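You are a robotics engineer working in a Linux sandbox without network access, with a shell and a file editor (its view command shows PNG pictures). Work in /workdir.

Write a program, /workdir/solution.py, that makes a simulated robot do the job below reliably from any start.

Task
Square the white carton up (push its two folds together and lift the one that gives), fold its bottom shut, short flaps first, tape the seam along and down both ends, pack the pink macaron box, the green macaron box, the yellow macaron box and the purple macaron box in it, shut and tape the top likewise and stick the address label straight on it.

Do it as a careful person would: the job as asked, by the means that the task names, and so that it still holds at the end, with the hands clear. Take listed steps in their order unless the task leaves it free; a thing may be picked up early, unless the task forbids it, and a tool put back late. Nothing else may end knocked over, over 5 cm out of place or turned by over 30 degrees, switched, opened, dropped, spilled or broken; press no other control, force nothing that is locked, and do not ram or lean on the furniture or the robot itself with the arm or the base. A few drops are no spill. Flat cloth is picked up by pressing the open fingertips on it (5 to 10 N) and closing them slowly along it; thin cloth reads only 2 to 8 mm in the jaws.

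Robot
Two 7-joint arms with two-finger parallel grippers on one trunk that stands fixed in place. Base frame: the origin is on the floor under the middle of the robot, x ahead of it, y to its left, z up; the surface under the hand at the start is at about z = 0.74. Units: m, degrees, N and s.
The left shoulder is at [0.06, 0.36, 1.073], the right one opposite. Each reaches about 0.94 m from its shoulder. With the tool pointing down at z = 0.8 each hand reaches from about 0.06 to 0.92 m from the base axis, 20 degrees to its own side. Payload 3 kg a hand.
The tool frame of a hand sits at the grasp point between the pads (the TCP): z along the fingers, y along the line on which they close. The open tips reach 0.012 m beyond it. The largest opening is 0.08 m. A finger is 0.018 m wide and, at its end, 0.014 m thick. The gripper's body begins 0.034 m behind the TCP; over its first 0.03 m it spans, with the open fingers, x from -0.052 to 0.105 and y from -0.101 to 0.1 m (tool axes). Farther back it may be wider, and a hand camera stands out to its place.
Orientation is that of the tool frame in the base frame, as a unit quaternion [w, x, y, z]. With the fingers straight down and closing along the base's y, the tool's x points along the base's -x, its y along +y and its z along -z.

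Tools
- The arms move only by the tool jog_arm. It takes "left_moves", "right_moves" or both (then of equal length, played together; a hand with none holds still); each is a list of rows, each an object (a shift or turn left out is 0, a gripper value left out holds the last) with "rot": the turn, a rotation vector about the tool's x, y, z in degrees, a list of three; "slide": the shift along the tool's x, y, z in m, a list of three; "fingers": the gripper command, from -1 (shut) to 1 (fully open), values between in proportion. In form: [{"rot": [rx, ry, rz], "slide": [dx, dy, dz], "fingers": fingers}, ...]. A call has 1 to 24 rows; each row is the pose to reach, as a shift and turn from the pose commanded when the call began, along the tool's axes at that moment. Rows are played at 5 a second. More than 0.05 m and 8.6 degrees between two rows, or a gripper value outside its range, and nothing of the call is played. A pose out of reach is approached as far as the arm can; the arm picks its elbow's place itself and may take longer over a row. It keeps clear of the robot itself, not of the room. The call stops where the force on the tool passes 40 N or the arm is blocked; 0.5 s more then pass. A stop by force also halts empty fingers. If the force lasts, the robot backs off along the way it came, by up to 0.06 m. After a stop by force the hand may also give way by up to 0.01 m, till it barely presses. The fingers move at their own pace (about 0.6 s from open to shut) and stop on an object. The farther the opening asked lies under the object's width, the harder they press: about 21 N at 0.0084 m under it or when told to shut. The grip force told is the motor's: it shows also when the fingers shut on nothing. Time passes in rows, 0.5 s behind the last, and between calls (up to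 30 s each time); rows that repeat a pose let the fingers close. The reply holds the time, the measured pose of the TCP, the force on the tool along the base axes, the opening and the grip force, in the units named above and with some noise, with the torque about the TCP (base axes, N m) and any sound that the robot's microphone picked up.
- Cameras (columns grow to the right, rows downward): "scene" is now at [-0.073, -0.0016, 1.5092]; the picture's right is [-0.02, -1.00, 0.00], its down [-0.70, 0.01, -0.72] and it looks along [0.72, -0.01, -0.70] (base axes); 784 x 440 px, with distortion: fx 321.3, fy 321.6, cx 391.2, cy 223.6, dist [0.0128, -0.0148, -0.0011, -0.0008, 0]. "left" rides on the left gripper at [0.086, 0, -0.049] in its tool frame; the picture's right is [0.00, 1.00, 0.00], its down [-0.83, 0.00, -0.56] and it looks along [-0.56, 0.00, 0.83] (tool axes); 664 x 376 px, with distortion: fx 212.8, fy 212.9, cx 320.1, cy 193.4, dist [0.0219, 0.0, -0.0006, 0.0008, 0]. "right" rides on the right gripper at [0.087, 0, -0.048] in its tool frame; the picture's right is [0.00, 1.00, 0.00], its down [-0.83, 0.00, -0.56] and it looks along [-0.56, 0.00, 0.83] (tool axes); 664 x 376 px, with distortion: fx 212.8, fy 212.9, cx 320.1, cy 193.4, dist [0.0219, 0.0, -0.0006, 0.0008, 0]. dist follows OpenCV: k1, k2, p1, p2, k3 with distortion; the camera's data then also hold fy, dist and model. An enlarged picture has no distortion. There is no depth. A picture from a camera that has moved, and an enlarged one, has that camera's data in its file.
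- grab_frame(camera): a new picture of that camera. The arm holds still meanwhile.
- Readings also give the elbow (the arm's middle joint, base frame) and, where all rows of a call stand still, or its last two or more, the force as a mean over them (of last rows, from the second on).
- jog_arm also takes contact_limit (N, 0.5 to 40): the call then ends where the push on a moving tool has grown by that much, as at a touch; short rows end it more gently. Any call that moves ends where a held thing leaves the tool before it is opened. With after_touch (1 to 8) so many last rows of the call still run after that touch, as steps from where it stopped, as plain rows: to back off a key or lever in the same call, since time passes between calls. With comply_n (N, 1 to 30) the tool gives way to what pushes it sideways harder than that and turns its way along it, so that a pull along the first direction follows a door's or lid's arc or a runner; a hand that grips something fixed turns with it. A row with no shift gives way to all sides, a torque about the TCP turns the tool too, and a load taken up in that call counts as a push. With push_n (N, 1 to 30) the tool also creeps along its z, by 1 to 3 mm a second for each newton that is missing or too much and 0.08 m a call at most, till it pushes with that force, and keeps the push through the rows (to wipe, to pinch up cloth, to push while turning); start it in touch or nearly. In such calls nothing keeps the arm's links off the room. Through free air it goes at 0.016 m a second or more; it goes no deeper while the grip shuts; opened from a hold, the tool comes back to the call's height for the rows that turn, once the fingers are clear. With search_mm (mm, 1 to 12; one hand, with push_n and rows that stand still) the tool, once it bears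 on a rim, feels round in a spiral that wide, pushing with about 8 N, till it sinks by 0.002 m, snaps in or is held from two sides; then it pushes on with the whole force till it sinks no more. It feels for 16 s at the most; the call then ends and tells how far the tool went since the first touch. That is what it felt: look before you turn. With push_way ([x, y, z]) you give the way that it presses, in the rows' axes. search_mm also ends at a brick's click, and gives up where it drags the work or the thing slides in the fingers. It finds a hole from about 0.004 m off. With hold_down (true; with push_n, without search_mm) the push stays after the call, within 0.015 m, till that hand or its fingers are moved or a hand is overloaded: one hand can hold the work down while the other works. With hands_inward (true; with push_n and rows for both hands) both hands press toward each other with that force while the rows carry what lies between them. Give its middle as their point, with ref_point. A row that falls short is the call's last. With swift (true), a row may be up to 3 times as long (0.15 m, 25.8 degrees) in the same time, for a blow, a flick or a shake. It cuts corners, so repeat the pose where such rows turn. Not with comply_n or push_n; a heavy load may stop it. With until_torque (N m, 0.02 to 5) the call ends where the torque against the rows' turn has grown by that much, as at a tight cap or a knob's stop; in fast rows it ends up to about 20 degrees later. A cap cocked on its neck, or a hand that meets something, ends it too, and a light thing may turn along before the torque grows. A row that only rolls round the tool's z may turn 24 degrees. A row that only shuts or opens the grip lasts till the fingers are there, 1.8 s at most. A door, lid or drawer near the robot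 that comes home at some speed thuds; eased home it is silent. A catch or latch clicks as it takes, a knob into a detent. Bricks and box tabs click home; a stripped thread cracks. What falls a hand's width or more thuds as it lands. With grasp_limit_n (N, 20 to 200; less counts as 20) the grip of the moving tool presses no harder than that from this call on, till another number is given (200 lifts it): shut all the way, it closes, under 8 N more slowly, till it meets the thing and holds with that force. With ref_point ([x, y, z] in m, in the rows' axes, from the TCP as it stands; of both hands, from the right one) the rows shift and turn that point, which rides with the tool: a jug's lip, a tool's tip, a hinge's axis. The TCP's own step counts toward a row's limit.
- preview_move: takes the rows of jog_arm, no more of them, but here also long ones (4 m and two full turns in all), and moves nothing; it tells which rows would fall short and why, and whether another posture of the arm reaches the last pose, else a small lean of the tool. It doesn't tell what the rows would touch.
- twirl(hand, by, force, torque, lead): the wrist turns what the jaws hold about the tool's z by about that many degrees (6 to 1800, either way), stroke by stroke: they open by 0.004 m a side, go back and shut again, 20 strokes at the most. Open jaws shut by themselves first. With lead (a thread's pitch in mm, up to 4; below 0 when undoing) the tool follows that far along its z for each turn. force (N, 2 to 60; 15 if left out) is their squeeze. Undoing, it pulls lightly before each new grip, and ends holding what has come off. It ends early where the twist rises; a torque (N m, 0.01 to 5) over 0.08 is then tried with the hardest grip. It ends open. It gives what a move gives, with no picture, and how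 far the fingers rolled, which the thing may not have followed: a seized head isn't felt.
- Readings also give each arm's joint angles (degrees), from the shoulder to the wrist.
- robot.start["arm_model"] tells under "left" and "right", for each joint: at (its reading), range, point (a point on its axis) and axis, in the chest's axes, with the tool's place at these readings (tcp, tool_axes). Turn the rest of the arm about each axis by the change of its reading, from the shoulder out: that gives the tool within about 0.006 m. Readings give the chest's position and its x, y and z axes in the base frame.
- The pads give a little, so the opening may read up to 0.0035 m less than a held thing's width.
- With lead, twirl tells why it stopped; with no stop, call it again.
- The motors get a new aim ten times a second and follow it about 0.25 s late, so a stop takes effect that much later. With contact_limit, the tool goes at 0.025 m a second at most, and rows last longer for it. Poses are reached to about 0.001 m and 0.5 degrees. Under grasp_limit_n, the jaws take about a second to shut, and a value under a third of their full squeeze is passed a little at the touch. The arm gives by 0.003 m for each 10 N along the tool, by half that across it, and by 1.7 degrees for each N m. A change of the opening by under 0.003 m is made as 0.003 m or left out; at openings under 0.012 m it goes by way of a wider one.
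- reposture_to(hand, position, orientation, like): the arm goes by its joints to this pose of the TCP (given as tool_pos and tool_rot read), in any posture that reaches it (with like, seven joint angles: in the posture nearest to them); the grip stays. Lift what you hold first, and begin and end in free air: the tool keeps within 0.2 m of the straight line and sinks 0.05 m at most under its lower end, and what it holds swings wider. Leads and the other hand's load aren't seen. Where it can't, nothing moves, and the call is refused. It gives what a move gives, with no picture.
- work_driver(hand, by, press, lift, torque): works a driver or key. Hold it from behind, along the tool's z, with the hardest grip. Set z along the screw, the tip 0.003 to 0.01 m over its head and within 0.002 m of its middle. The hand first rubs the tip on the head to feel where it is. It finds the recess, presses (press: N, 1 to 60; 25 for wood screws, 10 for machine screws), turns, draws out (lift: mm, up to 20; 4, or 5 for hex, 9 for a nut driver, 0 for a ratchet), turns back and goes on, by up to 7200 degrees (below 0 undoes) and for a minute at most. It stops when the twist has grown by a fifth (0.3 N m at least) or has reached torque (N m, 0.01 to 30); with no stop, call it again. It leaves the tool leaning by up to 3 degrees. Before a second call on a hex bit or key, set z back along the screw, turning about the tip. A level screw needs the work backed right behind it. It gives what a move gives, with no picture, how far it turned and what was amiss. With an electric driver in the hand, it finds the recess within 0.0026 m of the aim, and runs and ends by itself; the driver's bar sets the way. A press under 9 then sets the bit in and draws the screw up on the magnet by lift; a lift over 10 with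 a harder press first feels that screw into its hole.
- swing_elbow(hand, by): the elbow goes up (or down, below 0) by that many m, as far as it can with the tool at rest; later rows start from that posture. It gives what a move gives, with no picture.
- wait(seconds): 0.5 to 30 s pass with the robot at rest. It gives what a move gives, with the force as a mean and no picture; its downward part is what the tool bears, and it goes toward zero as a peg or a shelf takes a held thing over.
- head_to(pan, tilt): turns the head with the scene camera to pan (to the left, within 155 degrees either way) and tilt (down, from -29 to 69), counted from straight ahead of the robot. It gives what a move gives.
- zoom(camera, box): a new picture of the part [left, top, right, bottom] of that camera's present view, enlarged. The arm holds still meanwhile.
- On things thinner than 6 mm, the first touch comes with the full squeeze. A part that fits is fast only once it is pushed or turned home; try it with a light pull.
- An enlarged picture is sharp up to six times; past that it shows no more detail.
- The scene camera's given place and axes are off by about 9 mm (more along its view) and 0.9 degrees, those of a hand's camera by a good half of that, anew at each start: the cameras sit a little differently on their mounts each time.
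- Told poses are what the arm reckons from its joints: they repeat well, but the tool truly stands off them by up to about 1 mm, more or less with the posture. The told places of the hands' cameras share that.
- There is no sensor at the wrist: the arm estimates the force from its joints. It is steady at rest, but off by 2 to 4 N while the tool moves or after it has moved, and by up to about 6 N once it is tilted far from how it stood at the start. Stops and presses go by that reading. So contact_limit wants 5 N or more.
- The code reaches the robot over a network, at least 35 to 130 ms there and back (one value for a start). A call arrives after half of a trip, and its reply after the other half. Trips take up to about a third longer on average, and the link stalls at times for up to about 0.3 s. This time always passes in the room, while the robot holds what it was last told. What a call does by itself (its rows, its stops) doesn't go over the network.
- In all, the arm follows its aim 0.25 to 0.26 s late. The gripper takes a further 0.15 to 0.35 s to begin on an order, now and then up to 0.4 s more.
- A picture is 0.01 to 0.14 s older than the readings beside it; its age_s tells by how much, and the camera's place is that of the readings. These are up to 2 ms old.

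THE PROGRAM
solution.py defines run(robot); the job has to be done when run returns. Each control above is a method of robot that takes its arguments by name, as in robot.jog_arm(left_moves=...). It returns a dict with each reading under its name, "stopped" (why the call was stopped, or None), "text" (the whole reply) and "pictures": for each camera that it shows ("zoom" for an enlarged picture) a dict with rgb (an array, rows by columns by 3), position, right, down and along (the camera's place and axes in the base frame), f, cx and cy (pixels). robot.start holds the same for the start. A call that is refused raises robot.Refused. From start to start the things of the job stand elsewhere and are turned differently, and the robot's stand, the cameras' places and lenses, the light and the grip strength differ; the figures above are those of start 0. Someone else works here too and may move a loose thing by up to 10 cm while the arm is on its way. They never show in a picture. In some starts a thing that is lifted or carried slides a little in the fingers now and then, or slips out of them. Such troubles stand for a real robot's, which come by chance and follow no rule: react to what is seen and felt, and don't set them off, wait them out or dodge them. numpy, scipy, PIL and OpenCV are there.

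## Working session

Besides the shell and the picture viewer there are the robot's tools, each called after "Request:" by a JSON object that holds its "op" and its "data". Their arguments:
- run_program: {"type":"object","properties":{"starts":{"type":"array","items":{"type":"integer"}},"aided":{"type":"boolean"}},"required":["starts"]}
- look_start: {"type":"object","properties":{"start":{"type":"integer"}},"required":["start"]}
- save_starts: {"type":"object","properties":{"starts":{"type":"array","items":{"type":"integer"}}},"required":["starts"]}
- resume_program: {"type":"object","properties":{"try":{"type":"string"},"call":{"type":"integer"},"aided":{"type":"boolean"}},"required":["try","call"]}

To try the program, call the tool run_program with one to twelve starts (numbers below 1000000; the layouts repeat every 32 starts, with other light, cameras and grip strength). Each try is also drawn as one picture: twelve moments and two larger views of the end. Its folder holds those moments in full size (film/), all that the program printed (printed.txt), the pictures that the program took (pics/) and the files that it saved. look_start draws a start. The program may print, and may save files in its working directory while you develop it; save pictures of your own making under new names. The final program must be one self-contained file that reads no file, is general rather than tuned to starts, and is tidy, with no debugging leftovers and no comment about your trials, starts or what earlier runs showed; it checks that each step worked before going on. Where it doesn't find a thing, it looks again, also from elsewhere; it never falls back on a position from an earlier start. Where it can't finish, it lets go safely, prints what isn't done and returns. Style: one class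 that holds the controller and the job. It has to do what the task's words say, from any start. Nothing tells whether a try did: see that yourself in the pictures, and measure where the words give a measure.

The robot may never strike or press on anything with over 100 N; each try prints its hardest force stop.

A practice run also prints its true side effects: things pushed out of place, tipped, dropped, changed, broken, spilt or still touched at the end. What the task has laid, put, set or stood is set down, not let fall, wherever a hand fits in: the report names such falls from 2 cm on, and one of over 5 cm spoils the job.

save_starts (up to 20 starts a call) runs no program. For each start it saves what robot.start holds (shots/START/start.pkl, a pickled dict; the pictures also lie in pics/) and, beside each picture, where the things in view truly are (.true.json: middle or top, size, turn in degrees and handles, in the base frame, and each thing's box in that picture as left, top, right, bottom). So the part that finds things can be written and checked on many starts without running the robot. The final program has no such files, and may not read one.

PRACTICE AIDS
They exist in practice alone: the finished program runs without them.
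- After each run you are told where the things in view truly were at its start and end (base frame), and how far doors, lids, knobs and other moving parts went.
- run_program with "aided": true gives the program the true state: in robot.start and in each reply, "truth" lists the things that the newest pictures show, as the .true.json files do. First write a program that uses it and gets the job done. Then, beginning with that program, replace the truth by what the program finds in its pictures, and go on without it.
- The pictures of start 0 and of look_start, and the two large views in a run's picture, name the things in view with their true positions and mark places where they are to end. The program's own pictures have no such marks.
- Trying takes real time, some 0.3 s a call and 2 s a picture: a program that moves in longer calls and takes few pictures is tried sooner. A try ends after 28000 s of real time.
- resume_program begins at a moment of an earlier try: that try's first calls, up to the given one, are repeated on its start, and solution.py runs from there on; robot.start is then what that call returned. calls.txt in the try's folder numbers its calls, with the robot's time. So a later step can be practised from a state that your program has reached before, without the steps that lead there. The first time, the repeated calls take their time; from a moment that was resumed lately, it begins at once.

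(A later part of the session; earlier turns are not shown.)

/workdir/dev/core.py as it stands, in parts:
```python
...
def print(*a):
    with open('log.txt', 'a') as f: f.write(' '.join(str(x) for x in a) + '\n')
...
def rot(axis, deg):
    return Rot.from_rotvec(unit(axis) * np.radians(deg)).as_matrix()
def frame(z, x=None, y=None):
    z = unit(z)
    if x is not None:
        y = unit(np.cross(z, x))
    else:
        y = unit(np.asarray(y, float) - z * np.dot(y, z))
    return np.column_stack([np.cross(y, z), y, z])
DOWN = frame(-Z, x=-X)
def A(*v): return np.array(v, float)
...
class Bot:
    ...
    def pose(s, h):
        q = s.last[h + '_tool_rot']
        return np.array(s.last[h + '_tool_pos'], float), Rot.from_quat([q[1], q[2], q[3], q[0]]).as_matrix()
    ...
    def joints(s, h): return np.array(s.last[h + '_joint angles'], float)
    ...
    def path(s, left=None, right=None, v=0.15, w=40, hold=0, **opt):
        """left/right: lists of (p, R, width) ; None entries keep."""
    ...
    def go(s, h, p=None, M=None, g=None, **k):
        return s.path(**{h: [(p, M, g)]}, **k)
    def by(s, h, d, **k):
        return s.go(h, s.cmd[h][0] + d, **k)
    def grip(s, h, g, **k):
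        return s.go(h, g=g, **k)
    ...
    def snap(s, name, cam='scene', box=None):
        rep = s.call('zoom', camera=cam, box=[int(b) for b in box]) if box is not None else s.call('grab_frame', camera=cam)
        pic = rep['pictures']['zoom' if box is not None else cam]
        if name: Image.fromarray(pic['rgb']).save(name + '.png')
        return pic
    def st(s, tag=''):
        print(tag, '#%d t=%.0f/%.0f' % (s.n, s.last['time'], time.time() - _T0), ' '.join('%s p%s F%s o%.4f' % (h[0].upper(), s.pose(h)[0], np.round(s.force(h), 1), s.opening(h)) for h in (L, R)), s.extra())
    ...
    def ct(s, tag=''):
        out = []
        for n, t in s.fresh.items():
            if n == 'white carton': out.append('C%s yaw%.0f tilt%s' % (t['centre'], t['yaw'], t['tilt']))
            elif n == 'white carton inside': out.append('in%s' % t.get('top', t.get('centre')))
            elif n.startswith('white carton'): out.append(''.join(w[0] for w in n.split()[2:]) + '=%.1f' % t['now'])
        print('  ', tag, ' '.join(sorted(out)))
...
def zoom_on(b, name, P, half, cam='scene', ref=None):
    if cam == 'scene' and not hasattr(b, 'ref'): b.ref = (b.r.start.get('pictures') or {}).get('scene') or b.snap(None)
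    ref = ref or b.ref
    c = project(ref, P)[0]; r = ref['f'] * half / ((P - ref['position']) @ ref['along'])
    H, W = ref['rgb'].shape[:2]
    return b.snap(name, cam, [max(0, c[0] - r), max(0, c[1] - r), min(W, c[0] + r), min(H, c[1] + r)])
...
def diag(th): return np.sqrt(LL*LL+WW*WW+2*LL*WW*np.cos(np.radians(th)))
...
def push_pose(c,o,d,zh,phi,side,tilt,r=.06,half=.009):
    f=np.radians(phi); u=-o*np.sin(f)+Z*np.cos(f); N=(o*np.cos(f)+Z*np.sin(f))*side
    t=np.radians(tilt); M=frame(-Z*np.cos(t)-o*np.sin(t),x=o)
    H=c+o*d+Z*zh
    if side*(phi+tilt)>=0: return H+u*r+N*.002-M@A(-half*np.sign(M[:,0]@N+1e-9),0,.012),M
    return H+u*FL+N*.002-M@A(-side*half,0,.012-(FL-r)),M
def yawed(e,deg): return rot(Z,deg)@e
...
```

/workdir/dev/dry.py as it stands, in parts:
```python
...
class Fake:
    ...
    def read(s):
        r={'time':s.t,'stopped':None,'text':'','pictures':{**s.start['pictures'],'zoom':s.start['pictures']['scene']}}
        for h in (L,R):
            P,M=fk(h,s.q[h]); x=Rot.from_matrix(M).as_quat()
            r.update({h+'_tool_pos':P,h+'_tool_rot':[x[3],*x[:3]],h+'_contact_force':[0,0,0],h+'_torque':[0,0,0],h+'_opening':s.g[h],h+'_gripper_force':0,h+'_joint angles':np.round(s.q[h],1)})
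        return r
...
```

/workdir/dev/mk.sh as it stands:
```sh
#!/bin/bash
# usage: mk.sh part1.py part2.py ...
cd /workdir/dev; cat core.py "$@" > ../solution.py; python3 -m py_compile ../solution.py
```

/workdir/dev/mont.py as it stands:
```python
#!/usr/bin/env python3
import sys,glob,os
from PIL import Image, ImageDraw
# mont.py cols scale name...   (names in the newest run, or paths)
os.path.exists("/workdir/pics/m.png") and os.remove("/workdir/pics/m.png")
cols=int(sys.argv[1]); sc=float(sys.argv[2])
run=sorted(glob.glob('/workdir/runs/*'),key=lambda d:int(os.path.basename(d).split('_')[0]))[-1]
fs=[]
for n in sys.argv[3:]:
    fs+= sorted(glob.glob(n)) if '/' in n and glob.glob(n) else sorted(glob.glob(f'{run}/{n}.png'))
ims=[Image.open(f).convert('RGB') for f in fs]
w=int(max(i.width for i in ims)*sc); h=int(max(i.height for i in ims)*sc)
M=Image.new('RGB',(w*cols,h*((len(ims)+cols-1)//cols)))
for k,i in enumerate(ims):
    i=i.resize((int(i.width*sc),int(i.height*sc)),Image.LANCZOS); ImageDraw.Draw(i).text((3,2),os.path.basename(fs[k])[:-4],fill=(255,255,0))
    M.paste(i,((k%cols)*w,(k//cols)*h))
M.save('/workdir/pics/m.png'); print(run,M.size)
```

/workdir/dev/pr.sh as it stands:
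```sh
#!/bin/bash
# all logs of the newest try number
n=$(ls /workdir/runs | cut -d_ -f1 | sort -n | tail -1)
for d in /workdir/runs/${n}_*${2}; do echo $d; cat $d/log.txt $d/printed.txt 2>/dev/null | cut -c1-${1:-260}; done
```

```bash
cd /workdir/dev; ./pr.sh 220; ./mont.py 2 1 a e
```

```text
/workdir/runs/018_start76
    C[0.542, 0.113, 0.876] yaw-170 tilt90 bbf=-37.8 btf=1.1 bw=95.0 fbf=-37.7 in[0.557, 0.032, 0.926] lbf=68.1 ltf=0.0 lw=85.0 rbf=68.9 rtf=0.1 rw=85.0
long #2 t=76/17 L p[0.5288 0.1864 0.9661] F[1.9 2.  1.2] o0.0696 R p[ 0.5729 -0.1232  0.9665] F[0.1 1.1 0.4] o0.0705 
    C[0.542, 0.113, 0.876] yaw-170 tilt90 bbf=-37.8 btf=1.1 bw=95.0 fbf=-37.7 ftf=0.1 in[0.557, 0.032, 0.926] lbf=68.1 lw=85.0 rbf=68.9 rw=85.0
0 #3 t=80/24 L p[0.5382 0.1205 1.0023] F[0.6 5.  0.1] o0.0696 R p[ 0.5638 -0.0583  1.0027] F[ 1.5 -2.8  0.1] o0.0705 
    C[0.546, 0.113, 0.877] yaw-172 tilt90 bbf=3.6 btf=1.0 bw=91.3 fbf=3.5 ftf=0.1 in[0.558, 0.032, 0.926] lbf=68.1 lw=88.7 rbf=68.8 rtf=0.1 rw=88.7
back #4 t=81/28 L p[0.531  0.1726 0.9821] F[ 1.3  1.5 -0.4] o0.0696 R p[ 0.5715 -0.11    0.9825] F[-0.3  1.4 -0.4] o0.0705 
    C[0.554, 0.114, 0.876] yaw-172 tilt90 bbf=-11.3 btf=1.0 bw=94.7 fbf=-11.4 ftf=0.1 in[0.565, 0.033, 0.926] lbf=68.0 lw=85.3 rbf=68.8 rw=85.3
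over #5 t=83/31 L p[0.5438 0.08   0.9885] F[1.  0.2 0.6] o0.0795 R p[ 0.5715 -0.1097  0.9825] F[0.1 0.8 0.4] o0.0705 
    C[0.554, 0.114, 0.876] yaw-172 tilt90 bbf=-11.3 btf=1.0 bw=94.7 fbf=-11.4 ftf=0.1 in[0.565, 0.033, 0.926] lbf=68.0 lw=85.3 rbf=68.8 rtf=0.1 rw=85.3
down #6 t=85/34 L p[0.5443 0.0803 0.9375] F[-0.3  0.6  3.2] o0.0795 R p[ 0.5713 -0.1097  0.9826] F[-0.5  1.7 -0.7] o0.0705 
    C[0.557, 0.117, 0.876] yaw-172 tilt90 bbf=-13.8 btf=1.1 bw=92.4 fbf=-18.0 ftf=1.7 in[0.568, 0.036, 0.926] lbf=93.4 lw=87.6 rbf=95.7 rtf=0.1 rw=87.6
0 #8 t=87/40 L p[0.5442 0.0806 0.9374] F[-0.3  1.2  3.1] o0.0795 R p[ 0.5642 -0.0624  1.0174] F[ 0.  -0.6 -1.3] o0.0705 
    C[0.557, 0.117, 0.876] yaw-172 tilt90 bbf=-2.4 bw=92.4 fbf=-18.0 ftf=1.5 in[0.568, 0.036, 0.926] lbf=93.7 lw=87.6 rbf=95.9 rtf=0.1 rw=87.6
in15 #9 t=88/43 L p[0.5442 0.0805 0.9372] F[0.4 2.9 7.1] o0.0795 R p[ 0.5618 -0.0461  1.0074] F[ 1.  -1.7  0.5] o0.0705 
    C[0.557, 0.117, 0.876] yaw-172 tilt90 bbf=12.4 bw=92.4 fbf=-18.0 ftf=1.9 in[0.568, 0.036, 0.926] lbf=93.8 lw=87.6 rbf=96.1 rtf=0.1 rw=87.6
in30 #10 t=90/46 L p[0.5442 0.0808 0.9373] F[0.4 3.6 6.6] o0.0795 R p[ 0.5605 -0.0346  0.9931] F[ 1.7 -2.4  2.4] o0.0705 
    C[0.557, 0.118, 0.876] yaw-172 tilt90 bbf=26.6 bw=92.4 fbf=-18.0 ftf=2.2 in[0.568, 0.037, 0.926] lbf=93.8 lw=87.6 rbf=96.0 rtf=0.1 rw=87.6
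in45 #11 t=91/48 L p[0.5441 0.0804 0.9372] F[1.3 2.1 5.8] o0.0795 R p[ 0.5599 -0.0284  0.9797] F[ 0.5 -1.1  6.2] o0.0702 
    C[0.557, 0.118, 0.876] yaw-172 tilt90 bbf=40.0 bw=92.4 fbf=-18.0 ftf=2.4 in[0.568, 0.037, 0.926] lbf=93.7 lw=87.6 rbf=96.0 rtf=0.1 rw=87.6
in60 #12 t=92/52 L p[0.5441 0.0804 0.9373] F[1.1 2.2 6.3] o0.0795 R p[ 0.5591 -0.0236  0.9675] F[-1.3 -1.1  8.9] o0.0705 
    C[0.557, 0.118, 0.876] yaw-172 tilt90 bbf=54.5 btf=1.0 bw=92.4 fbf=-18.0 ftf=2.3 in[0.568, 0.037, 0.926] lbf=93.7 lw=87.6 rbf=96.0 rw=87.6
in75 #13 t=93/55 L p[0.5445 0.0807 0.9378] F[1.  2.9 3.9] o0.0795 R p[ 0.5567 -0.0065  0.9639] F[ 2.  -4.   5.9] o0.0702 
    C[0.554, 0.132, 0.876] yaw-172 tilt90 bbf=58.5 btf=0.5 bw=92.2 fbf=-16.3 ftf=8.1 in[0.566, 0.052, 0.926] lbf=92.9 lw=87.8 rbf=94.7 rw=87.8
in90 #14 t=94/58 L p[0.5445 0.0792 0.938 ] F[ 2.4 -1.3  1.7] o0.0795 R p[ 0.5566 -0.0063  0.9535] F[ 0.5  1.4 11.2] o0.0702 
    C[0.555, 0.13, 0.876] yaw-172 tilt90 bbf=80.3 btf=2.3 bw=92.2 fbf=-16.3 ftf=6.3 in[0.566, 0.049, 0.926] lbf=92.8 lw=87.8 rbf=94.9 rw=87.8
press #15 t=95/60 L p[0.5445 0.0791 0.9379] F[ 2.4 -1.3  1.6] o0.0795 R p[ 0.5566 -0.0055  0.95  ] F[ 2.2  1.  10.6] o0.0702 
    C[0.555, 0.13, 0.876] yaw-172 tilt90 bbf=87.6 btf=2.4 bw=92.2 fbf=-16.3 ftf=6.2 in[0.566, 0.049, 0.926] lbf=93.0 lw=87.8 rbf=94.9 rw=87.8
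out #16 t=98/65 L p[0.5309 0.1725 0.9826] F[2.  2.  0.4] o0.0696 R p[ 0.5568 -0.0065  0.9495] F[1.4 0.5 9.4] o0.0702 
    C[0.555, 0.129, 0.876] yaw-172 tilt90 bbf=89.3 btf=2.6 bw=92.3 fbf=-16.3 in[0.567, 0.048, 0.926] lbf=89.6 lw=87.7 rbf=89.7 rtf=0.1 rw=87.7
0 #17 t=99/69 L p[0.5381 0.1254 1.0023] F[0.3 3.6 1.4] o0.0696 R p[ 0.5569 -0.0075  0.9489] F[ 0.5 -0.6  8.7] o0.0702 
    C[0.555, 0.128, 0.877] yaw-172 tilt90 bbf=89.6 btf=3.2 bw=92.3 fbf=11.8 in[0.567, 0.047, 0.926] lbf=89.7 lw=87.7 rbf=89.7 rtf=0.1 rw=87.7
in30 #18 t=100/72 L p[0.5423 0.0969 0.9944] F[-0.3  3.4  4. ] o0.0696 R p[ 0.557  -0.0075  0.9489] F[ 0.3 -1.2  8.7] o0.0702 
    C[0.555, 0.128, 0.876] yaw-172 tilt90 bbf=89.6 btf=3.3 bw=92.3 fbf=38.9 in[0.567, 0.047, 0.926] lbf=89.7 lw=87.7 rbf=89.7 rtf=0.1 rw=87.7
in60 #19 t=101/75 L p[0.544  0.0853 0.9668] F[ 2.6 -0.2  8.2] o0.0696 R p[ 0.5566 -0.0066  0.949 ] F[0.3 0.3 8.6] o0.0702 
    C[0.555, 0.129, 0.876] yaw-172 tilt90 bbf=89.8 btf=2.6 bw=92.3 fbf=65.4 ftf=2.1 in[0.567, 0.048, 0.926] lbf=89.7 lw=87.7 rbf=89.7 rw=87.7
in90 #20 t=103/78 L p[0.5464 0.0699 0.9515] F[3.  3.6 7.3] o0.0693 R p[ 0.557  -0.007   0.9487] F[ 1.3 -1.2  8. ] o0.0702 
    C[0.557, 0.121, 0.876] yaw-172 tilt90 bbf=89.5 btf=7.7 bw=92.4 fbf=86.9 ftf=0.1 in[0.568, 0.04, 0.926] lbf=89.7 lw=87.6 rbf=89.7 rw=87.6
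held #22 t=110/93 L p[0.5462 0.0701 0.949 ] F[-1.3  2.4  7.4] o0.0693 R p[ 0.5569 -0.0068  0.9487] F[2.9 0.5 6.9] o0.0702 
    C[0.556, 0.121, 0.876] yaw-172 tilt90 bbf=89.5 btf=7.5 bw=92.4 fbf=89.7 ftf=0.2 in[0.568, 0.04, 0.926] lbf=89.7 lw=87.6 rbf=89.7 rw=87.6
rel #23 t=113/99 L p[0.5233 0.229  1.1011] F[1.7 0.  0.2] o0.0696 R p[ 0.5791 -0.1671  1.1008] F[ 0.5  0.1 -1.6] o0.0705 
    C[0.555, 0.125, 0.876] yaw-172 tilt90 bbf=52.4 bw=92.4 fbf=51.8 ftf=1.4 in[0.566, 0.044, 0.926] lbf=88.8 lw=87.6 rbf=88.8 rw=87.6
    C[0.555, 0.125, 0.876] yaw-172 tilt90 bbf=52.4 bw=92.4 fbf=51.8 ftf=1.4 in[0.566, 0.044, 0.926] lbf=88.8 lw=87.6 rbf=88.8 rw=87.6
(array([0.5631, 0.0436, 0.    ]), array([ 0.9903,  0.1392, -0.    ]), 87.6)
/workdir/runs/018_start76 (1568, 440)
```

```bash
cd /workdir/dev; python3 - <<'E'
s=open('core.py').read()
s=s.replace("return H+u*r+N*.002-M@A(-half*np.sign(M[:,0]@N+1e-9),0,.012),M\n","return H+u*r+N*(.002+half*abs(M[:,0]@N))-M@A(0,0,.012),M\n")
open('core.py','w').write(s)
E
cat > e13.py <<'E'
def run(robot):
    b = Bot(robot); b.ct()
    c,e=A(.563,.0436,0),yawed(X,8); n=np.cross(Z,e); top=.9333
    T={'yaw':-2,'centre':[.608,-.247,.769]}; G0=rot(Z,T['yaw']); gc=np.array(T['centre']); u,v,w=G0.T
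    p=gc-u*.04-v*.0165; p[2]=.768; M=frame(-w,x=-u)
    b.path(right=[(A(.57,-.25,1.1),frame(-Z,x=-Y),.05),(p+Z*.2,M,.05),(p+Z*.06,)],v=.24); b.go(R,p,v=.1); b.grip(R,0); b.st('grip')
    roller=gc+u*.1415-v*.0505; roller[2]=.769; kM=G0.T@M; kp=G0.T@(p-roller); print(kM,kp)
    def gun(s,z,gam,lat=0):
        G=rot(n,gam)@np.column_stack([-Z,e,-n]); return c+e*s+n*lat+Z*z+G@kp,G@kM
    b.path(right=[(p+Z*.3,),gun(.15,1.0,10,-.15),gun(.15,.99,10)],v=.2); b.st('ready'); print(b.joints(R))
    Ml=rot(n,-20)@frame(-Z,x=-e)
    b.path(left=[(c-e*.10+n*.1+Z*1.1,frame(-Z,x=n-e),.05),(c-e*.08+Z*1.06,Ml,.05),(c-e*.075+Z*1.0,)],v=.2); b.go(L,c-e*.075+Z*.944,v=.05); b.st('hold'); b.ct()
    b.snap('f')
    W=.1185+.0127
    b.path(right=[gun(.15,top-.05,10)],v=.1); b.st('low')
    b.go(R,*gun(W-.01,top-.05,10),v=.02,contact_limit=5); b.st('touch'); b.ct()
    s0=(b.cmd[R][0]-gun(0,0,10)[0])@e; print('s0',s0,W)
    s0=min(s0,W)-.001
    b.path(right=[gun(s0,top-.05,10),gun(s0,top-.025,10)],v=.03); b.st('up1'); b.ct()
    b.path(right=[gun(s0,top,10)],v=.03); b.st('up2'); b.ct()
    rr=.0127-.003
    b.path(right=[gun(s0-rr+rr*np.cos(np.radians(a)),top+rr*np.sin(np.radians(a)),10-a/9) for a in (20,45,70,90)],v=.03); b.st('corner'); b.ct()
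    zoom_on(b,'g1',c+e*.1+Z*top,.1)
    b.path(right=[gun(.07,top+rr,0)],v=.04); b.st('top1'); b.ct()
    b.path(right=[gun(.03,top+rr,0)],v=.04); b.st('top2'); b.ct()
    zoom_on(b,'g2',c+e*.07+Z*top,.1); print(list(b.fresh)); print(b.rep['text'][:3000])
E
python3 dry.py e13.py ; ./mk.sh e13.py; tail -2 ../runs/018_start76/calls.txt
```

```text
grip #4
[[-1.  0.  0.]
 [-0.  1.  0.]
 [ 0.  0. -1.]] [-0.1815  0.034  -0.001 ]
ready #6
[13.7 53.5  9.7 50.7 85.2 77.  86. ]
hold #8
low #9
touch #10
s0 0.12119999999999996 0.13119999999999998
up1 #11
up2 #12
corner #13
top1 #14
top2 #15
['white carton', 'pink macaron box', 'white carton inside', 'green macaron box', 'yellow macaron box', 'purple macaron box', 'address label', 'white carton left bottom flap', 'white carton front bottom flap', 'red tape gun', 'white carton left wall', 'label feeder', 'white carton back bottom flap', 'white carton back wall', 'white carton left top flap', 'white carton front top flap']

sim time 34
64 113.3 s jog_arm
65 113.3 s grab_frame
```

Request:
{"op": "resume_program", "data": {"try": "018_start76", "call": 65, "aided": true}}

```text
start 76: the program ran to its end; ended at 147 s after 17 calls; force stops 0; side effects: pc carton back bottom is still touched; pc carton front bottom is still touched; pc gun is still touched; picture: runs/019_start76/film.png
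truly, at the start (base frame, m): white carton middle [0.64, 0.111, 0.742], turned -92.0 degrees; pink macaron box middle [0.496, 0.338, 0.762], turned 35.0 degrees; white carton inside top [0.59, 0.113, 0.823], turned -92.0 degrees; green macaron box middle [0.671, 0.5, 0.762], turned 156.0 degrees; yellow macaron box middle [0.539, -0.418, 0.762], turned -178.0 degrees; purple macaron box middle [0.86, -0.393, 0.762], turned -66.0 degrees; address label middle [0.703, 0.334, 0.815], turned -100.0 degrees; white carton right bottom flap middle [0.54, -0.08, 0.745], turned to -0.0 degrees (shut 90.0, open 0.0); white carton back bottom flap middle [0.538, -0.045, 0.751], turned to 0.0 degrees (shut 90.0, open 0.0); white carton back wall middle [0.634, -0.048, 0.751], turned to 178.0 degrees (shut 90.0, open 0.0); red tape gun middle [0.608, -0.247, 0.769], turned -2.0 degrees; white carton back top flap middle [0.73, -0.052, 0.751], turned to 0.0 degrees (shut 90.0, open 0.0); white carton front bottom flap middle [0.543, 0.115, 0.742], turned to 0.0 degrees (shut 90.0, open 0.0); label feeder middle [0.729, 0.329, 0.777], turned -100.0 degrees; white carton left bottom flap middle [0.549, 0.15, 0.748], turned to 0.0 degrees (shut 90.0, open 0.0); white carton left wall middle [0.641, 0.146, 0.748], turned to 2.0 degrees (shut 90.0, open 0.0)
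truly, at the end (base frame, m): white carton middle [0.555, 0.125, 0.876], turned -172.0 degrees; pink macaron box middle [0.496, 0.338, 0.762], turned 35.0 degrees; white carton inside top [0.566, 0.044, 0.926], turned -172.0 degrees; green macaron box middle [0.671, 0.5, 0.762], turned 156.0 degrees; yellow macaron box middle [0.539, -0.418, 0.762], turned -178.0 degrees; purple macaron box middle [0.86, -0.393, 0.762], turned -66.0 degrees; address label middle [0.703, 0.334, 0.815], turned -100.0 degrees; white carton right bottom flap middle [0.488, 0.031, 0.928], turned to 89.7 degrees (shut 90.0, open 0.0); red tape gun middle [0.644, 0.053, 1.087], turned -177.0 degrees; white carton right wall middle [0.447, 0.027, 0.876], turned to 87.6 degrees (shut 90.0, open 0.0); white carton back bottom flap middle [0.566, 0.003, 0.932], turned to 89.5 degrees (shut 90.0, open 0.0); white carton front bottom flap middle [0.56, 0.085, 0.933], turned to 89.4 degrees (shut 90.0, open 0.0); white carton back wall middle [0.572, -0.038, 0.876], turned to 92.4 degrees (shut 90.0, open 0.0); white carton left bottom flap middle [0.638, 0.056, 0.928], turned to 89.7 degrees (shut 90.0, open 0.0); white carton right top flap middle [0.448, 0.027, 0.784], turned to 0.1 degrees (shut 90.0, open 0.0); white carton left wall middle [0.679, 0.061, 0.876], turned to 87.6 degrees (shut 90.0, open 0.0)
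truly, parts that move: white carton right bottom flap turns from 90 (shut) to 0 (open) degrees: -0 at the start, -0 to 132.4 on the way, 89.7 at the end; white carton back bottom flap turns from 90 (shut) to 0 (open) degrees: 0 at the start, -47.5 to 90.3 on the way, 89.5 at the end; white carton back wall turns from 90 (shut) to 0 (open) degrees: 178 at the start, 91.3 to 178 on the way, 92.4 at the end; white carton back top flap turns from 90 (shut) to 0 (open) degrees: 0 at the start, 0 to 7.7 on the way, 1.4 at the end; white carton front bottom flap turns from 90 (shut) to 0 (open) degrees: 0 at the start, -44.5 to 90.3 on the way, 89.4 at the end; white carton left bottom flap turns from 90 (shut) to 0 (open) degrees: 0 at the start, 0 to 131.1 on the way, 89.7 at the end; white carton left wall turns from 90 (shut) to 0 (open) degrees: 2 at the start, 2 to 88.7 on the way, 87.6 at the end; white carton right wall turns from 90 (shut) to 0 (open) degrees: 88.5 at the start, 85 to 88.7 on the way, 87.6 at the end
```

```bash
cd /workdir/dev; ./pr.sh 220; ./mont.py 2 1 f g1 g2
```

```text
/workdir/runs/019_start76
    C[0.555, 0.125, 0.876] yaw-172 tilt90 bbf=52.4 bw=92.4 fbf=51.8 ftf=1.4 in[0.566, 0.044, 0.926] lbf=88.8 lw=87.6 rbf=88.8 rw=87.6
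grip #3 t=120/76 L p[0.5231 0.229  1.1011] F[1.7 0.6 0.1] o0.0696 R p[ 0.5679 -0.2617  0.7677] F[-1.3  0.7  3.9] o0.0220 
[[-1.  0.  0.]
 [-0.  1.  0.]
 [ 0.  0. -1.]] [-0.1815  0.034  -0.001 ]
ready #5 t=127/93 L p[0.5234 0.2291 1.1008] F[-0.6  0.3  0.6] o0.0696 R p[0.7752 0.075  1.1629] F[ 0.3 -1.6 -5.3] o0.0220 
[ 0.7 58.3 39.2 51.5 61.3 67.7 88.5]
hold #7 t=132/106 L p[0.4892 0.0329 0.9478] F[ 2.1  3.2 12.4] o0.0490 R p[0.7751 0.0746 1.1631] F[ 0.1 -2.9 -3.4] o0.0220 
    C[0.555, 0.125, 0.876] yaw-172 tilt90 bbf=90.3 btf=1.4 bw=92.4 fbf=90.3 in[0.566, 0.044, 0.926] lbf=90.0 rbf=90.0 rtf=0.1 rw=87.6
low #9 t=135/115 L p[0.4892 0.0329 0.9477] F[ 2.2  2.5 12.7] o0.0490 R p[0.7751 0.0753 1.056 ] F[-0.7 -2.8 -2.6] o0.0220 
   STOP: stopped in row 8 (right hand): the force on the tool changed by as much as was asked; the commanded 
touch #10 t=138/120 L p[0.4891 0.033  0.9501] F[0.2 2.4 5.1] o0.0493 R p[0.7537 0.0723 1.0558] F[ 0.5 -2.3 -2.9] o0.0220 heard: rip
    C[0.555, 0.125, 0.876] yaw-172 tilt90 bbf=88.1 bw=92.4 fbf=88.1 in[0.566, 0.044, 0.926] lbf=89.7 lw=87.6 rbf=89.7 rtf=0.1 rw=87.6
s0 0.12783778085760858 0.13119999999999998
up1 #11 t=139/124 L p[0.4887 0.0329 0.9502] F[-1.4  2.8  6.1] o0.0493 R p[0.7541 0.0711 1.0814] F[ 4.4 -1.  -4.2] o0.0220 heard: rip
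    C[0.554, 0.125, 0.877] yaw-172 tilt90 bbf=88.1 bw=92.4 fbf=88.1 in[0.566, 0.044, 0.926] lbf=89.7 lw=87.6 rbf=89.7 rtf=0.1 rw=87.6
up2 #12 t=141/127 L p[0.4891 0.0329 0.9501] F[0.  2.8 5. ] o0.0493 R p[0.754  0.0712 1.1074] F[ 3.8 -1.7 -0.5] o0.0220 
    C[0.555, 0.125, 0.876] yaw-172 tilt90 bbf=88.1 bw=92.4 fbf=88.1 in[0.566, 0.044, 0.926] lbf=89.7 lw=87.6 rbf=89.7 rtf=0.1 rw=87.6
corner #13 t=143/135 L p[0.489  0.0329 0.9499] F[0.  3.5 3.5] o0.0496 R p[0.7126 0.0667 1.1276] F[ 2.1 -2.9  2.2] o0.0220 heard: rip
    C[0.555, 0.125, 0.876] yaw-172 tilt90 bbf=88.1 bw=92.4 fbf=88.9 in[0.566, 0.044, 0.926] lbf=89.7 lw=87.6 rbf=89.7 rtf=0.1 rw=87.6
top1 #15 t=146/143 L p[0.489  0.0333 0.9488] F[0.  3.4 3.3] o0.0496 R p[0.6665 0.0592 1.1264] F[ 2.3 -2.7  3.1] o0.0220 heard: rip
    C[0.555, 0.125, 0.876] yaw-172 tilt90 bbf=89.5 bw=92.4 fbf=89.4 in[0.566, 0.044, 0.926] lbf=89.7 lw=87.6 rbf=89.7 rtf=0.1 rw=87.6
top2 #16 t=147/147 L p[0.489  0.0333 0.9488] F[0.2 2.9 3.2] o0.0496 R p[0.6271 0.0527 1.1264] F[ 2.3 -2.5  2.6] o0.0220 heard: rip
    C[0.555, 0.125, 0.876] yaw-172 tilt90 bbf=89.5 bw=92.4 fbf=89.4 in[0.566, 0.044, 0.926] lbf=89.7 lw=87.6 rbf=89.7 rtf=0.1 rw=87.6
['white carton', 'pink macaron box', 'white carton inside', 'green macaron box', 'yellow macaron box', 'purple macaron box', 'address label', 'white carton right bottom flap', 'red tape gun', 'white carton right wall', '
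5.78 times; it has an f, cx and cy of its own
/workdir/runs/019_start76 (1568, 886)
```

View /workdir/pics/m.png

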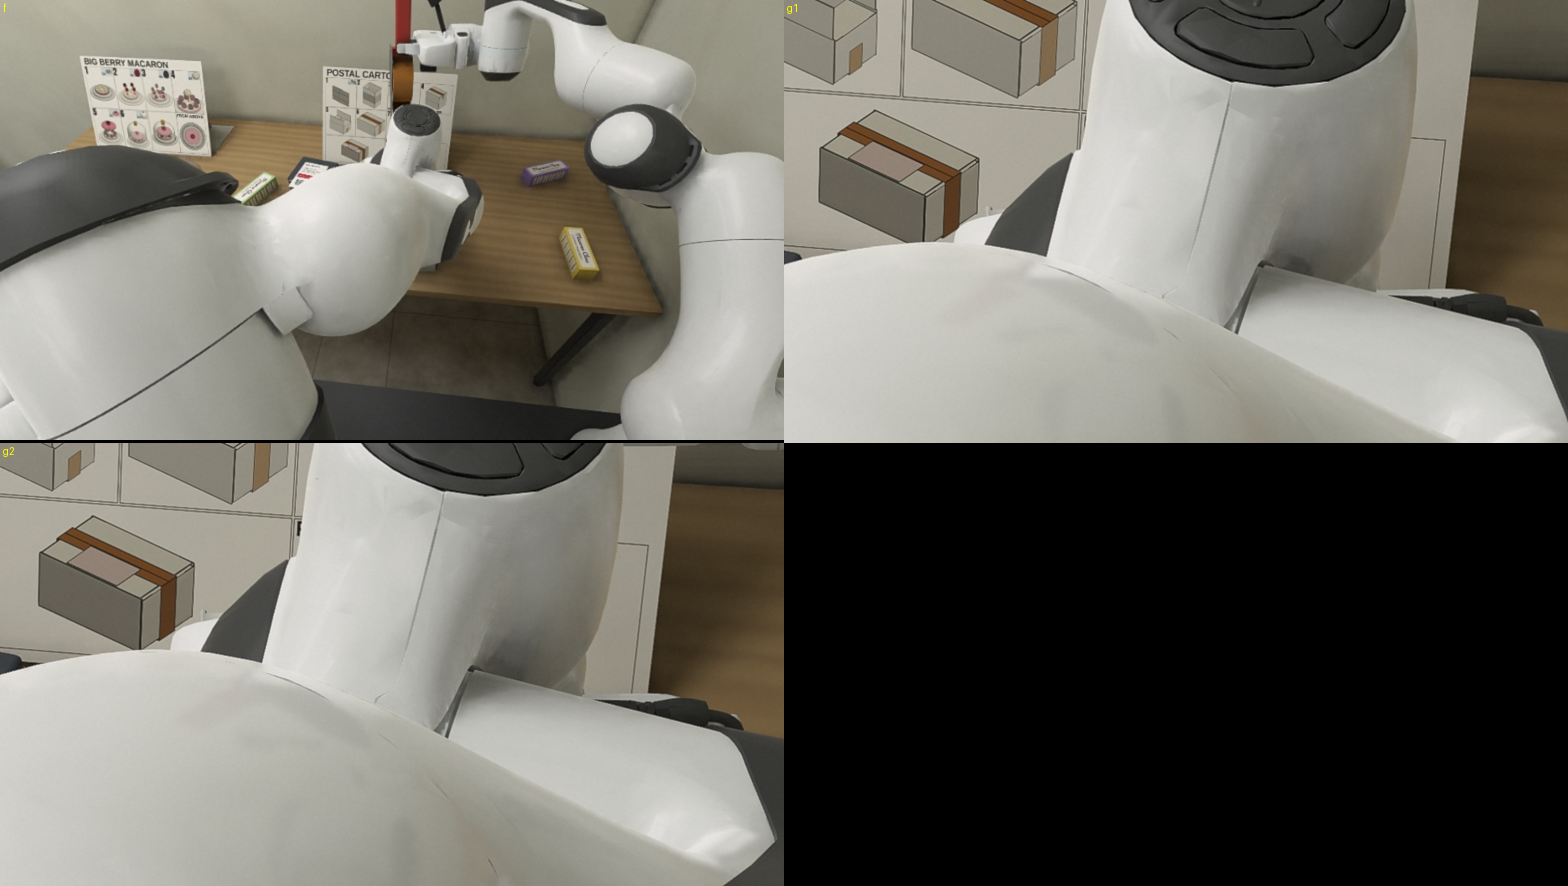

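View /workdir/runs/019_start76/film.png

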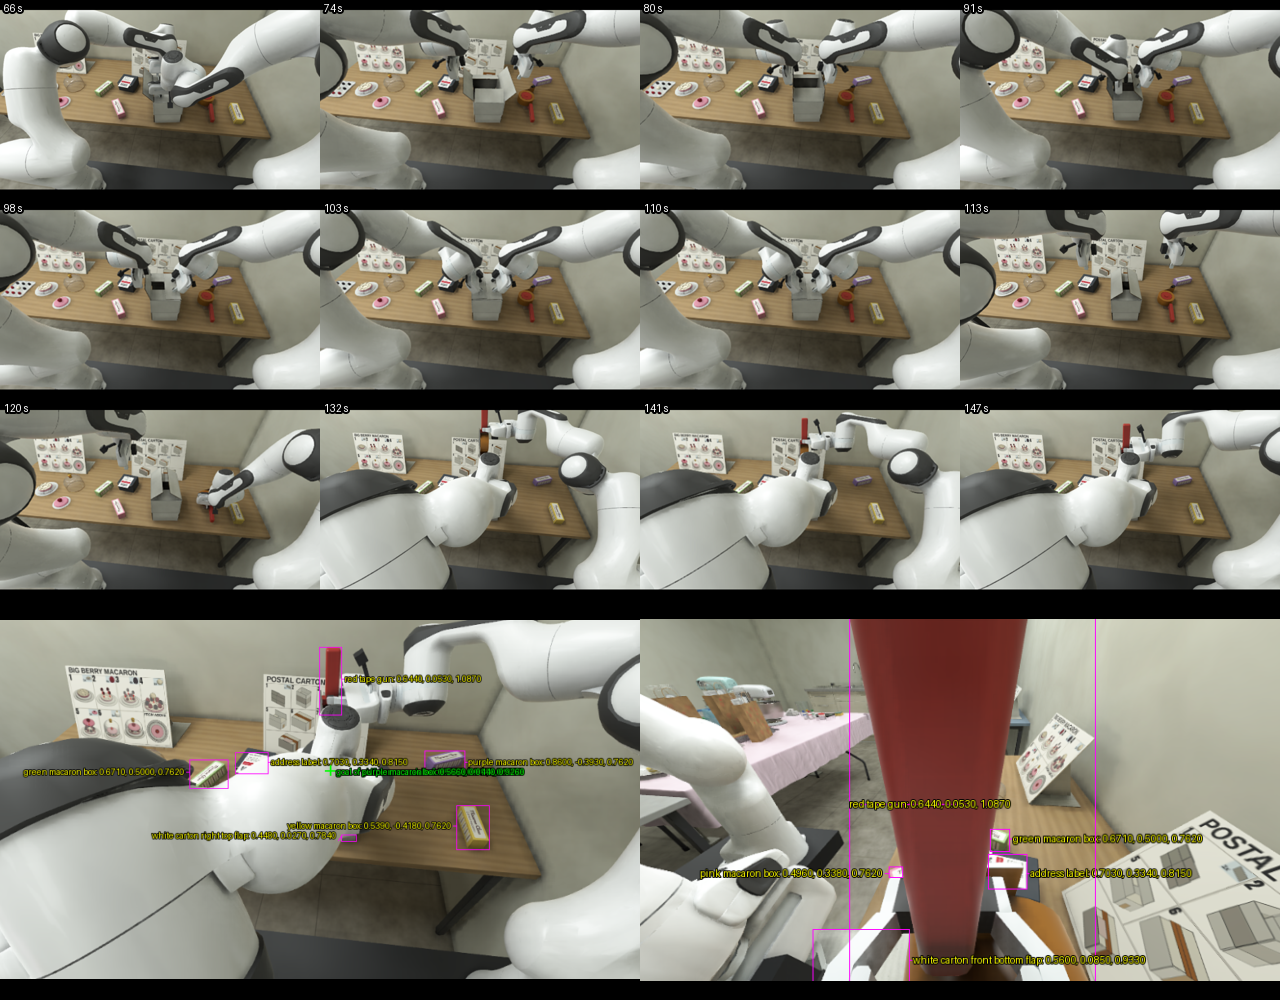

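```bash
cd /workdir/dev; cat > e14.py <<'E'
def run(robot):
    b = Bot(robot); b.ct()
    c,e=A(.563,.0436,0),yawed(X,8); n=np.cross(Z,e); top=.9333
    kM=np.diag([-1.,1,-1]); kp=A(-.1815,.034,-.001)
    def gun(s,z,gam,lat=0):
        G=rot(n,gam)@np.column_stack([-Z,e,-n]); return c+e*s+n*lat+Z*z+G@kp,G@kM
    rr=.0127-.003
    if b.pose(R)[0][2]<1.1: b.path(right=[(A(.57,-.25,1.1),DOWN),gun(.03,1.0,0,-.15),gun(.03,top+rr,0)])
    b.by(L,Z*.05); b.st('free'); b.ct()
    Ms=push_pose(c,n,.0818,.9315,90,1,40)[1]
    b.path(left=[(c-e*.1+n*.15+Z*1.06,frame(-Z,x=n-e),.07),(c+n*.16+Z*1.03,Ms)],v=.2); b.st('side'); b.ct()
    b.snap('l1',L); zoom_on(b,'g1',c+e*.03+Z*top,.14)
    ph=c+n*.06+Z*(top+.015)
    b.go(L,ph+Z*.02); b.go(L,ph-Z*.003,v=.03); b.st('hold'); b.ct()
    W=-.1185
    b.path(right=[gun(-.05,top+rr,-10)],v=.04); b.st('top3'); b.ct()
    b.path(right=[gun(W,top+rr,-30)],v=.04); b.st('top4'); b.ct()
    zoom_on(b,'g2',c+Z*top,.14)
    b.path(right=[gun(W-rr*np.sin(np.radians(a)),top+rr*np.cos(np.radians(a)),-30-a/3) for a in (22,45,67,90)],v=.03,w=20); b.st('corner'); b.ct(); print(b.joints(R))
    b.path(right=[gun(W-rr,top-.025,-62)],v=.03); b.st('down1'); b.ct()
    b.path(right=[gun(W-rr,top-.048,-62)],v=.03); b.st('down2'); b.ct()
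    zoom_on(b,'g3',c+e*W+Z*top,.1)
    for g in (-50,-42,-36,-30):
        b.path(right=[gun(W-rr-max(0,g+42)*.0003,top-.048,g)],w=10); b.st('cut%d'%g); b.ct(); print(b.last['right_torque'])
    b.path(right=[gun(W-rr-.03,top-.048,-30)],v=.03); b.st('off'); b.ct()
    zoom_on(b,'g4',c+e*W+Z*top,.1)
    b.path(right=[gun(W-rr-.07,top-.02,-30)],v=.03); b.st('off2'); b.ct()
    zoom_on(b,'g5',c+e*W+Z*top,.1)
E
python3 dry.py e14.py ; ./mk.sh e14.py; tail -2 ../runs/019_start76/calls.txt
```

```text
free #3
side #4
hold #6
top3 #7
top4 #8
corner #9
[ 16.4 -18.3  18.8 163.3 115.1  80.  -26.8]
down1 #10
down2 #11
cut-50 #12
[0, 0, 0]
cut-42 #13
[0, 0, 0]
cut-36 #14
[0, 0, 0]
cut-30 #15
[0, 0, 0]
off #16
off2 #17
sim time 39
81 147.0 s jog_arm
82 147.1 s zoom
```

Request:
{"op": "resume_program", "data": {"try": "019_start76", "call": 82, "aided": true}}

```text
start 76: the program ran to its end; ended at 181 s after 22 calls; force stops 0; side effects: pc carton front bottom is still touched; pc gun is still touched; picture: runs/020_start76/film.png
truly, at the start (base frame, m): white carton middle [0.64, 0.111, 0.742], turned -92.0 degrees; pink macaron box middle [0.496, 0.338, 0.762], turned 35.0 degrees; white carton inside top [0.59, 0.113, 0.823], turned -92.0 degrees; green macaron box middle [0.671, 0.5, 0.762], turned 156.0 degrees; yellow macaron box middle [0.539, -0.418, 0.762], turned -178.0 degrees; purple macaron box middle [0.86, -0.393, 0.762], turned -66.0 degrees; address label middle [0.703, 0.334, 0.815], turned -100.0 degrees; white carton right bottom flap middle [0.54, -0.08, 0.745], turned to -0.0 degrees (shut 90.0, open 0.0); white carton back bottom flap middle [0.538, -0.045, 0.751], turned to 0.0 degrees (shut 90.0, open 0.0); white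 carton back wall middle [0.634, -0.048, 0.751], turned to 178.0 degrees (shut 90.0, open 0.0); red tape gun middle [0.608, -0.247, 0.769], turned -2.0 degrees; white carton back top flap middle [0.73, -0.052, 0.751], turned to 0.0 degrees (shut 90.0, open 0.0); white carton front bottom flap middle [0.543, 0.115, 0.742], turned to 0.0 degrees (shut 90.0, open 0.0); label feeder middle [0.729, 0.329, 0.777], turned -100.0 degrees; white carton left bottom flap middle [0.549, 0.15, 0.748], turned to 0.0 degrees (shut 90.0, open 0.0); white carton left wall middle [0.641, 0.146, 0.748], turned to 2.0 degrees (shut 90.0, open 0.0)
truly, at the end (base frame, m): white carton middle [0.555, 0.125, 0.876], turned -172.0 degrees; pink macaron box middle [0.496, 0.338, 0.762], turned 35.0 degrees; white carton inside top [0.566, 0.044, 0.926], turned -172.0 degrees; green macaron box middle [0.671, 0.5, 0.762], turned 156.0 degrees; yellow macaron box middle [0.539, -0.418, 0.762], turned -178.0 degrees; purple macaron box middle [0.86, -0.393, 0.762], turned -66.0 degrees; address label middle [0.703, 0.334, 0.815], turned -100.0 degrees; white carton front bottom flap middle [0.56, 0.085, 0.932], turned to 89.6 degrees (shut 90.0, open 0.0); red tape gun middle [0.342, 0.014, 1.051], turned 17.0 degrees; white carton right bottom flap middle [0.488, 0.031, 0.928], turned to 89.7 degrees (shut 90.0, open 0.0); white carton back bottom flap middle [0.566, 0.003, 0.932], turned to 90.0 degrees (shut 90.0, open 0.0); white carton left wall middle [0.679, 0.061, 0.876], turned to 87.6 degrees (shut 90.0, open 0.0); white carton right wall middle [0.448, 0.027, 0.876], turned to 87.6 degrees (shut 90.0, open 0.0); white carton front top flap middle [0.555, 0.124, 0.78], turned to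 1.2 degrees (shut 90.0, open 0.0); white carton left top flap middle [0.679, 0.06, 0.784], turned to 0.0 degrees (shut 90.0, open 0.0); white carton right top flap middle [0.448, 0.027, 0.784], turned to 0.1 degrees (shut 90.0, open 0.0)
truly, parts that move: white carton right bottom flap turns from 90 (shut) to 0 (open) degrees: -0 at the start, -0 to 90 on the way, 89.7 at the end; white carton back bottom flap turns from 90 (shut) to 0 (open) degrees: 0 at the start, 0 to 90.3 on the way, 90 at the end; white carton back wall turns from 90 (shut) to 0 (open) degrees: 178 at the start, 92.4 to 178 on the way, 92.4 at the end; white carton back top flap turns from 90 (shut) to 0 (open) degrees: 0 at the start, 0 to 1.4 on the way, 1.3 at the end; white carton front bottom flap turns from 90 (shut) to 0 (open) degrees: 0 at the start, 0 to 90.3 on the way, 89.6 at the end; white carton left bottom flap turns from 90 (shut) to 0 (open) degrees: 0 at the start, 0 to 90 on the way, 89.7 at the end; white carton left wall turns from 90 (shut) to 0 (open) degrees: 2 at the start, 2 to 87.6 on the way, 87.6 at the end; white carton right wall turns from 90 (shut) to 0 (open) degrees: 87.6 at the start, 87.6 to 87.6 on the way, 87.6 at the end
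```

```bash
cd /workdir/dev; ./pr.sh 220; ./mont.py 2 1 l1 g1 g2 g3 g4 g5
```

```text
/workdir/runs/020_start76
    C[0.555, 0.125, 0.876] yaw-172 tilt90 bbf=89.5 btf=1.3 bw=92.4 fbf=89.4 in[0.566, 0.044, 0.926] lbf=89.7 rbf=89.7 rtf=0.1 rw=87.6
free #1 t=148/91 L p[0.4887 0.0328 0.9981] F[1.3 1.9 1.4] o0.0496 R p[0.6272 0.0528 1.1266] F[ 1.  -2.2  2.1] o0.0220 
    C[0.555, 0.125, 0.876] yaw-172 tilt90 bbf=89.5 bw=92.4 fbf=89.4 in[0.566, 0.044, 0.926] lbf=89.7 lw=87.6 rbf=89.7 rtf=0.1 rw=87.6
side #2 t=152/102 L p[0.5405 0.2018 1.0295] F[ 0.4 -0.5  1.1] o0.0696 R p[0.6268 0.0531 1.1266] F[ 1.1 -3.8  1.5] o0.0220 
    C[0.555, 0.125, 0.876] yaw-172 tilt90 bbf=89.5 bw=92.4 fbf=89.4 ftf=1.3 in[0.566, 0.044, 0.926] lbf=89.7 lw=87.6 rbf=89.7 rw=87.6
hold #7 t=155/117 L p[0.5548 0.1026 0.949 ] F[-0.1 -0.2 11.3] o0.0696 R p[0.6265 0.0532 1.1266] F[ 2.1 -1.3  0.5] o0.0220 
    C[0.555, 0.125, 0.876] yaw-172 tilt90 bbf=89.5 bw=92.4 fbf=89.4 ftf=1.0 in[0.566, 0.044, 0.926] lbf=89.7 lw=87.6 rbf=89.7 rw=87.6
top3 #8 t=159/128 L p[0.5547 0.1031 0.9491] F[-0.2  1.1 11.1] o0.0696 R p[0.5152 0.0389 1.1303] F[ 1.2 -2.9 12. ] o0.0220 heard: rip, rip
    C[0.554, 0.125, 0.876] yaw-172 tilt90 bbf=89.5 bw=92.4 fbf=89.5 ftf=1.4 in[0.566, 0.045, 0.926] lbf=89.7 lw=87.6 rbf=89.7 rw=87.6
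top4 #9 t=163/140 L p[0.5547 0.1029 0.9491] F[-0.9  1.1 11. ] o0.0696 R p[0.3851 0.0201 1.1165] F[ 2.  -1.2  6.7] o0.0220 heard: rip, rip
    C[0.554, 0.125, 0.876] yaw-172 tilt90 bbf=89.6 bw=92.4 fbf=89.5 ftf=1.3 in[0.566, 0.044, 0.926] lbf=89.7 lw=87.6 rbf=89.7 rw=87.6
corner #11 t=168/157 L p[0.5547 0.1029 0.9491] F[-0.6  1.1 11.3] o0.0696 R p[0.2973 0.0086 1.0518] F[-1.5 -2.3  8.2] o0.0226 
    C[0.555, 0.125, 0.876] yaw-172 tilt90 bbf=89.7 bw=92.4 fbf=89.5 ftf=1.3 in[0.566, 0.044, 0.926] lbf=89.7 lw=87.6 rbf=89.7 rw=87.6
[-22.7 -32.4  58.7 164.9 124.8  97.5 -21.3]
down1 #12 t=169/162 L p[0.5548 0.1029 0.9491] F[-0.8  1.  11.5] o0.0696 R p[0.2941 0.0079 1.0227] F[-0.1 -2.  10. ] o0.0252 
    C[0.555, 0.125, 0.876] yaw-172 tilt90 bbf=89.7 bw=92.4 fbf=89.5 ftf=1.3 in[0.566, 0.044, 0.926] lbf=89.7 lw=87.6 rbf=89.7 rw=87.6
down2 #13 t=171/166 L p[0.5548 0.1029 0.949 ] F[-1.1  1.2 11.8] o0.0696 R p[0.2944 0.0083 0.9996] F[ 0.5 -4.   9.5] o0.0284 
    C[0.555, 0.125, 0.876] yaw-172 tilt90 bbf=89.7 bw=92.4 fbf=89.5 ftf=1.3 in[0.566, 0.044, 0.926] lbf=89.7 lw=87.6 rbf=89.7 rw=87.6
cut-50 #15 t=173/173 L p[0.5548 0.103  0.949 ] F[ 0.2  1.3 13.2] o0.0696 R p[0.3209 0.0121 1.028 ] F[-1.7 -3.2  8.3] o0.0296 heard: rip
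    C[0.555, 0.125, 0.876] yaw-172 tilt90 bbf=89.7 bw=92.4 fbf=89.5 ftf=1.3 in[0.566, 0.044, 0.926] lbf=89.7 lw=87.6 rbf=89.7 rw=87.6
[0.25, -1.71, -0.07]
cut-42 #16 t=174/177 L p[0.5548 0.103  0.949 ] F[ 0.8  1.2 12.5] o0.0696 R p[0.3415 0.0143 1.0437] F[-2.6 -2.8 12.2] o0.0302 heard: rip
    C[0.555, 0.125, 0.876] yaw-172 tilt90 bbf=89.8 bw=92.4 fbf=89.5 ftf=1.3 in[0.566, 0.044, 0.926] lbf=89.7 lw=87.6 rbf=89.7 rw=87.6
[0.51, -2.4, 0.1]
   SHORT right 0.0033 6.0 [-34.7 -19.5  64.2 154.6 116.5  92.2  -4.1] 
cut-36 #17 t=175/181 L p[0.5547 0.1034 0.949 ] F[ 0.5  2.8 12.3] o0.0696 R p[0.3573 0.0161 1.0549] F[-1.8 -3.6 18.5] o0.0307 
    C[0.554, 0.126, 0.876] yaw-172 tilt90 bbf=89.8 bw=92.4 fbf=89.6 ftf=1.7 in[0.566, 0.045, 0.926] lbf=89.7 lw=87.6 rbf=89.7 rw=87.6
[0.26, -2.78, -0.16]
cut-30 #18 t=177/185 L p[0.5547 0.1039 0.9489] F[ 1.2  3.2 11.4] o0.0696 R p[0.3725 0.0179 1.0618] F[-2.4 -5.2 29.5] o0.0354 heard: rip
    C[0.554, 0.126, 0.876] yaw-172 tilt90 bbf=89.9 bw=92.4 fbf=89.6 ftf=2.1 in[0.566, 0.046, 0.926] lbf=89.7 lw=87.6 rbf=89.7 rw=87.6
[-0.18, -4.31, -0.53]
off #19 t=179/189 L p[0.5547 0.1039 0.9489] F[ 1.1  3.4 11.4] o0.0696 R p[0.3484 0.0138 1.0622] F[ 3.6 -5.2 22.6] o0.0357 heard: rip
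    C[0.554, 0.126, 0.876] yaw-172 tilt90 bbf=89.9 bw=92.4 fbf=89.6 ftf=2.0 in[0.566, 0.046, 0.926] lbf=89.7 lw=87.6 rbf=89.7 rw=87.6
   SHORT right 0.0033 5.6 [-19.7 -35.7  53.1 163.2 122.7  96.9  22.6] heard: rip, snap
off2 #21 t=181/197 L p[0.5548 0.1029 0.9489] F[ 1.2  1.8 12.4] o0.0696 R p[0.3083 0.0085 1.0853] F[ 2.5 -2.  -3.8] o0.0220 heard: rip, snap
    C[0.555, 0.125, 0.876] yaw-172 tilt90 bbf=90.0 bw=92.4 fbf=89.6 ftf=1.2 in[0.566, 0.044, 0.926] lbf=89.7 lw=87.6 rbf=89.7 rw=87.6
/workdir/runs/020_start76 (1568, 1329)
```

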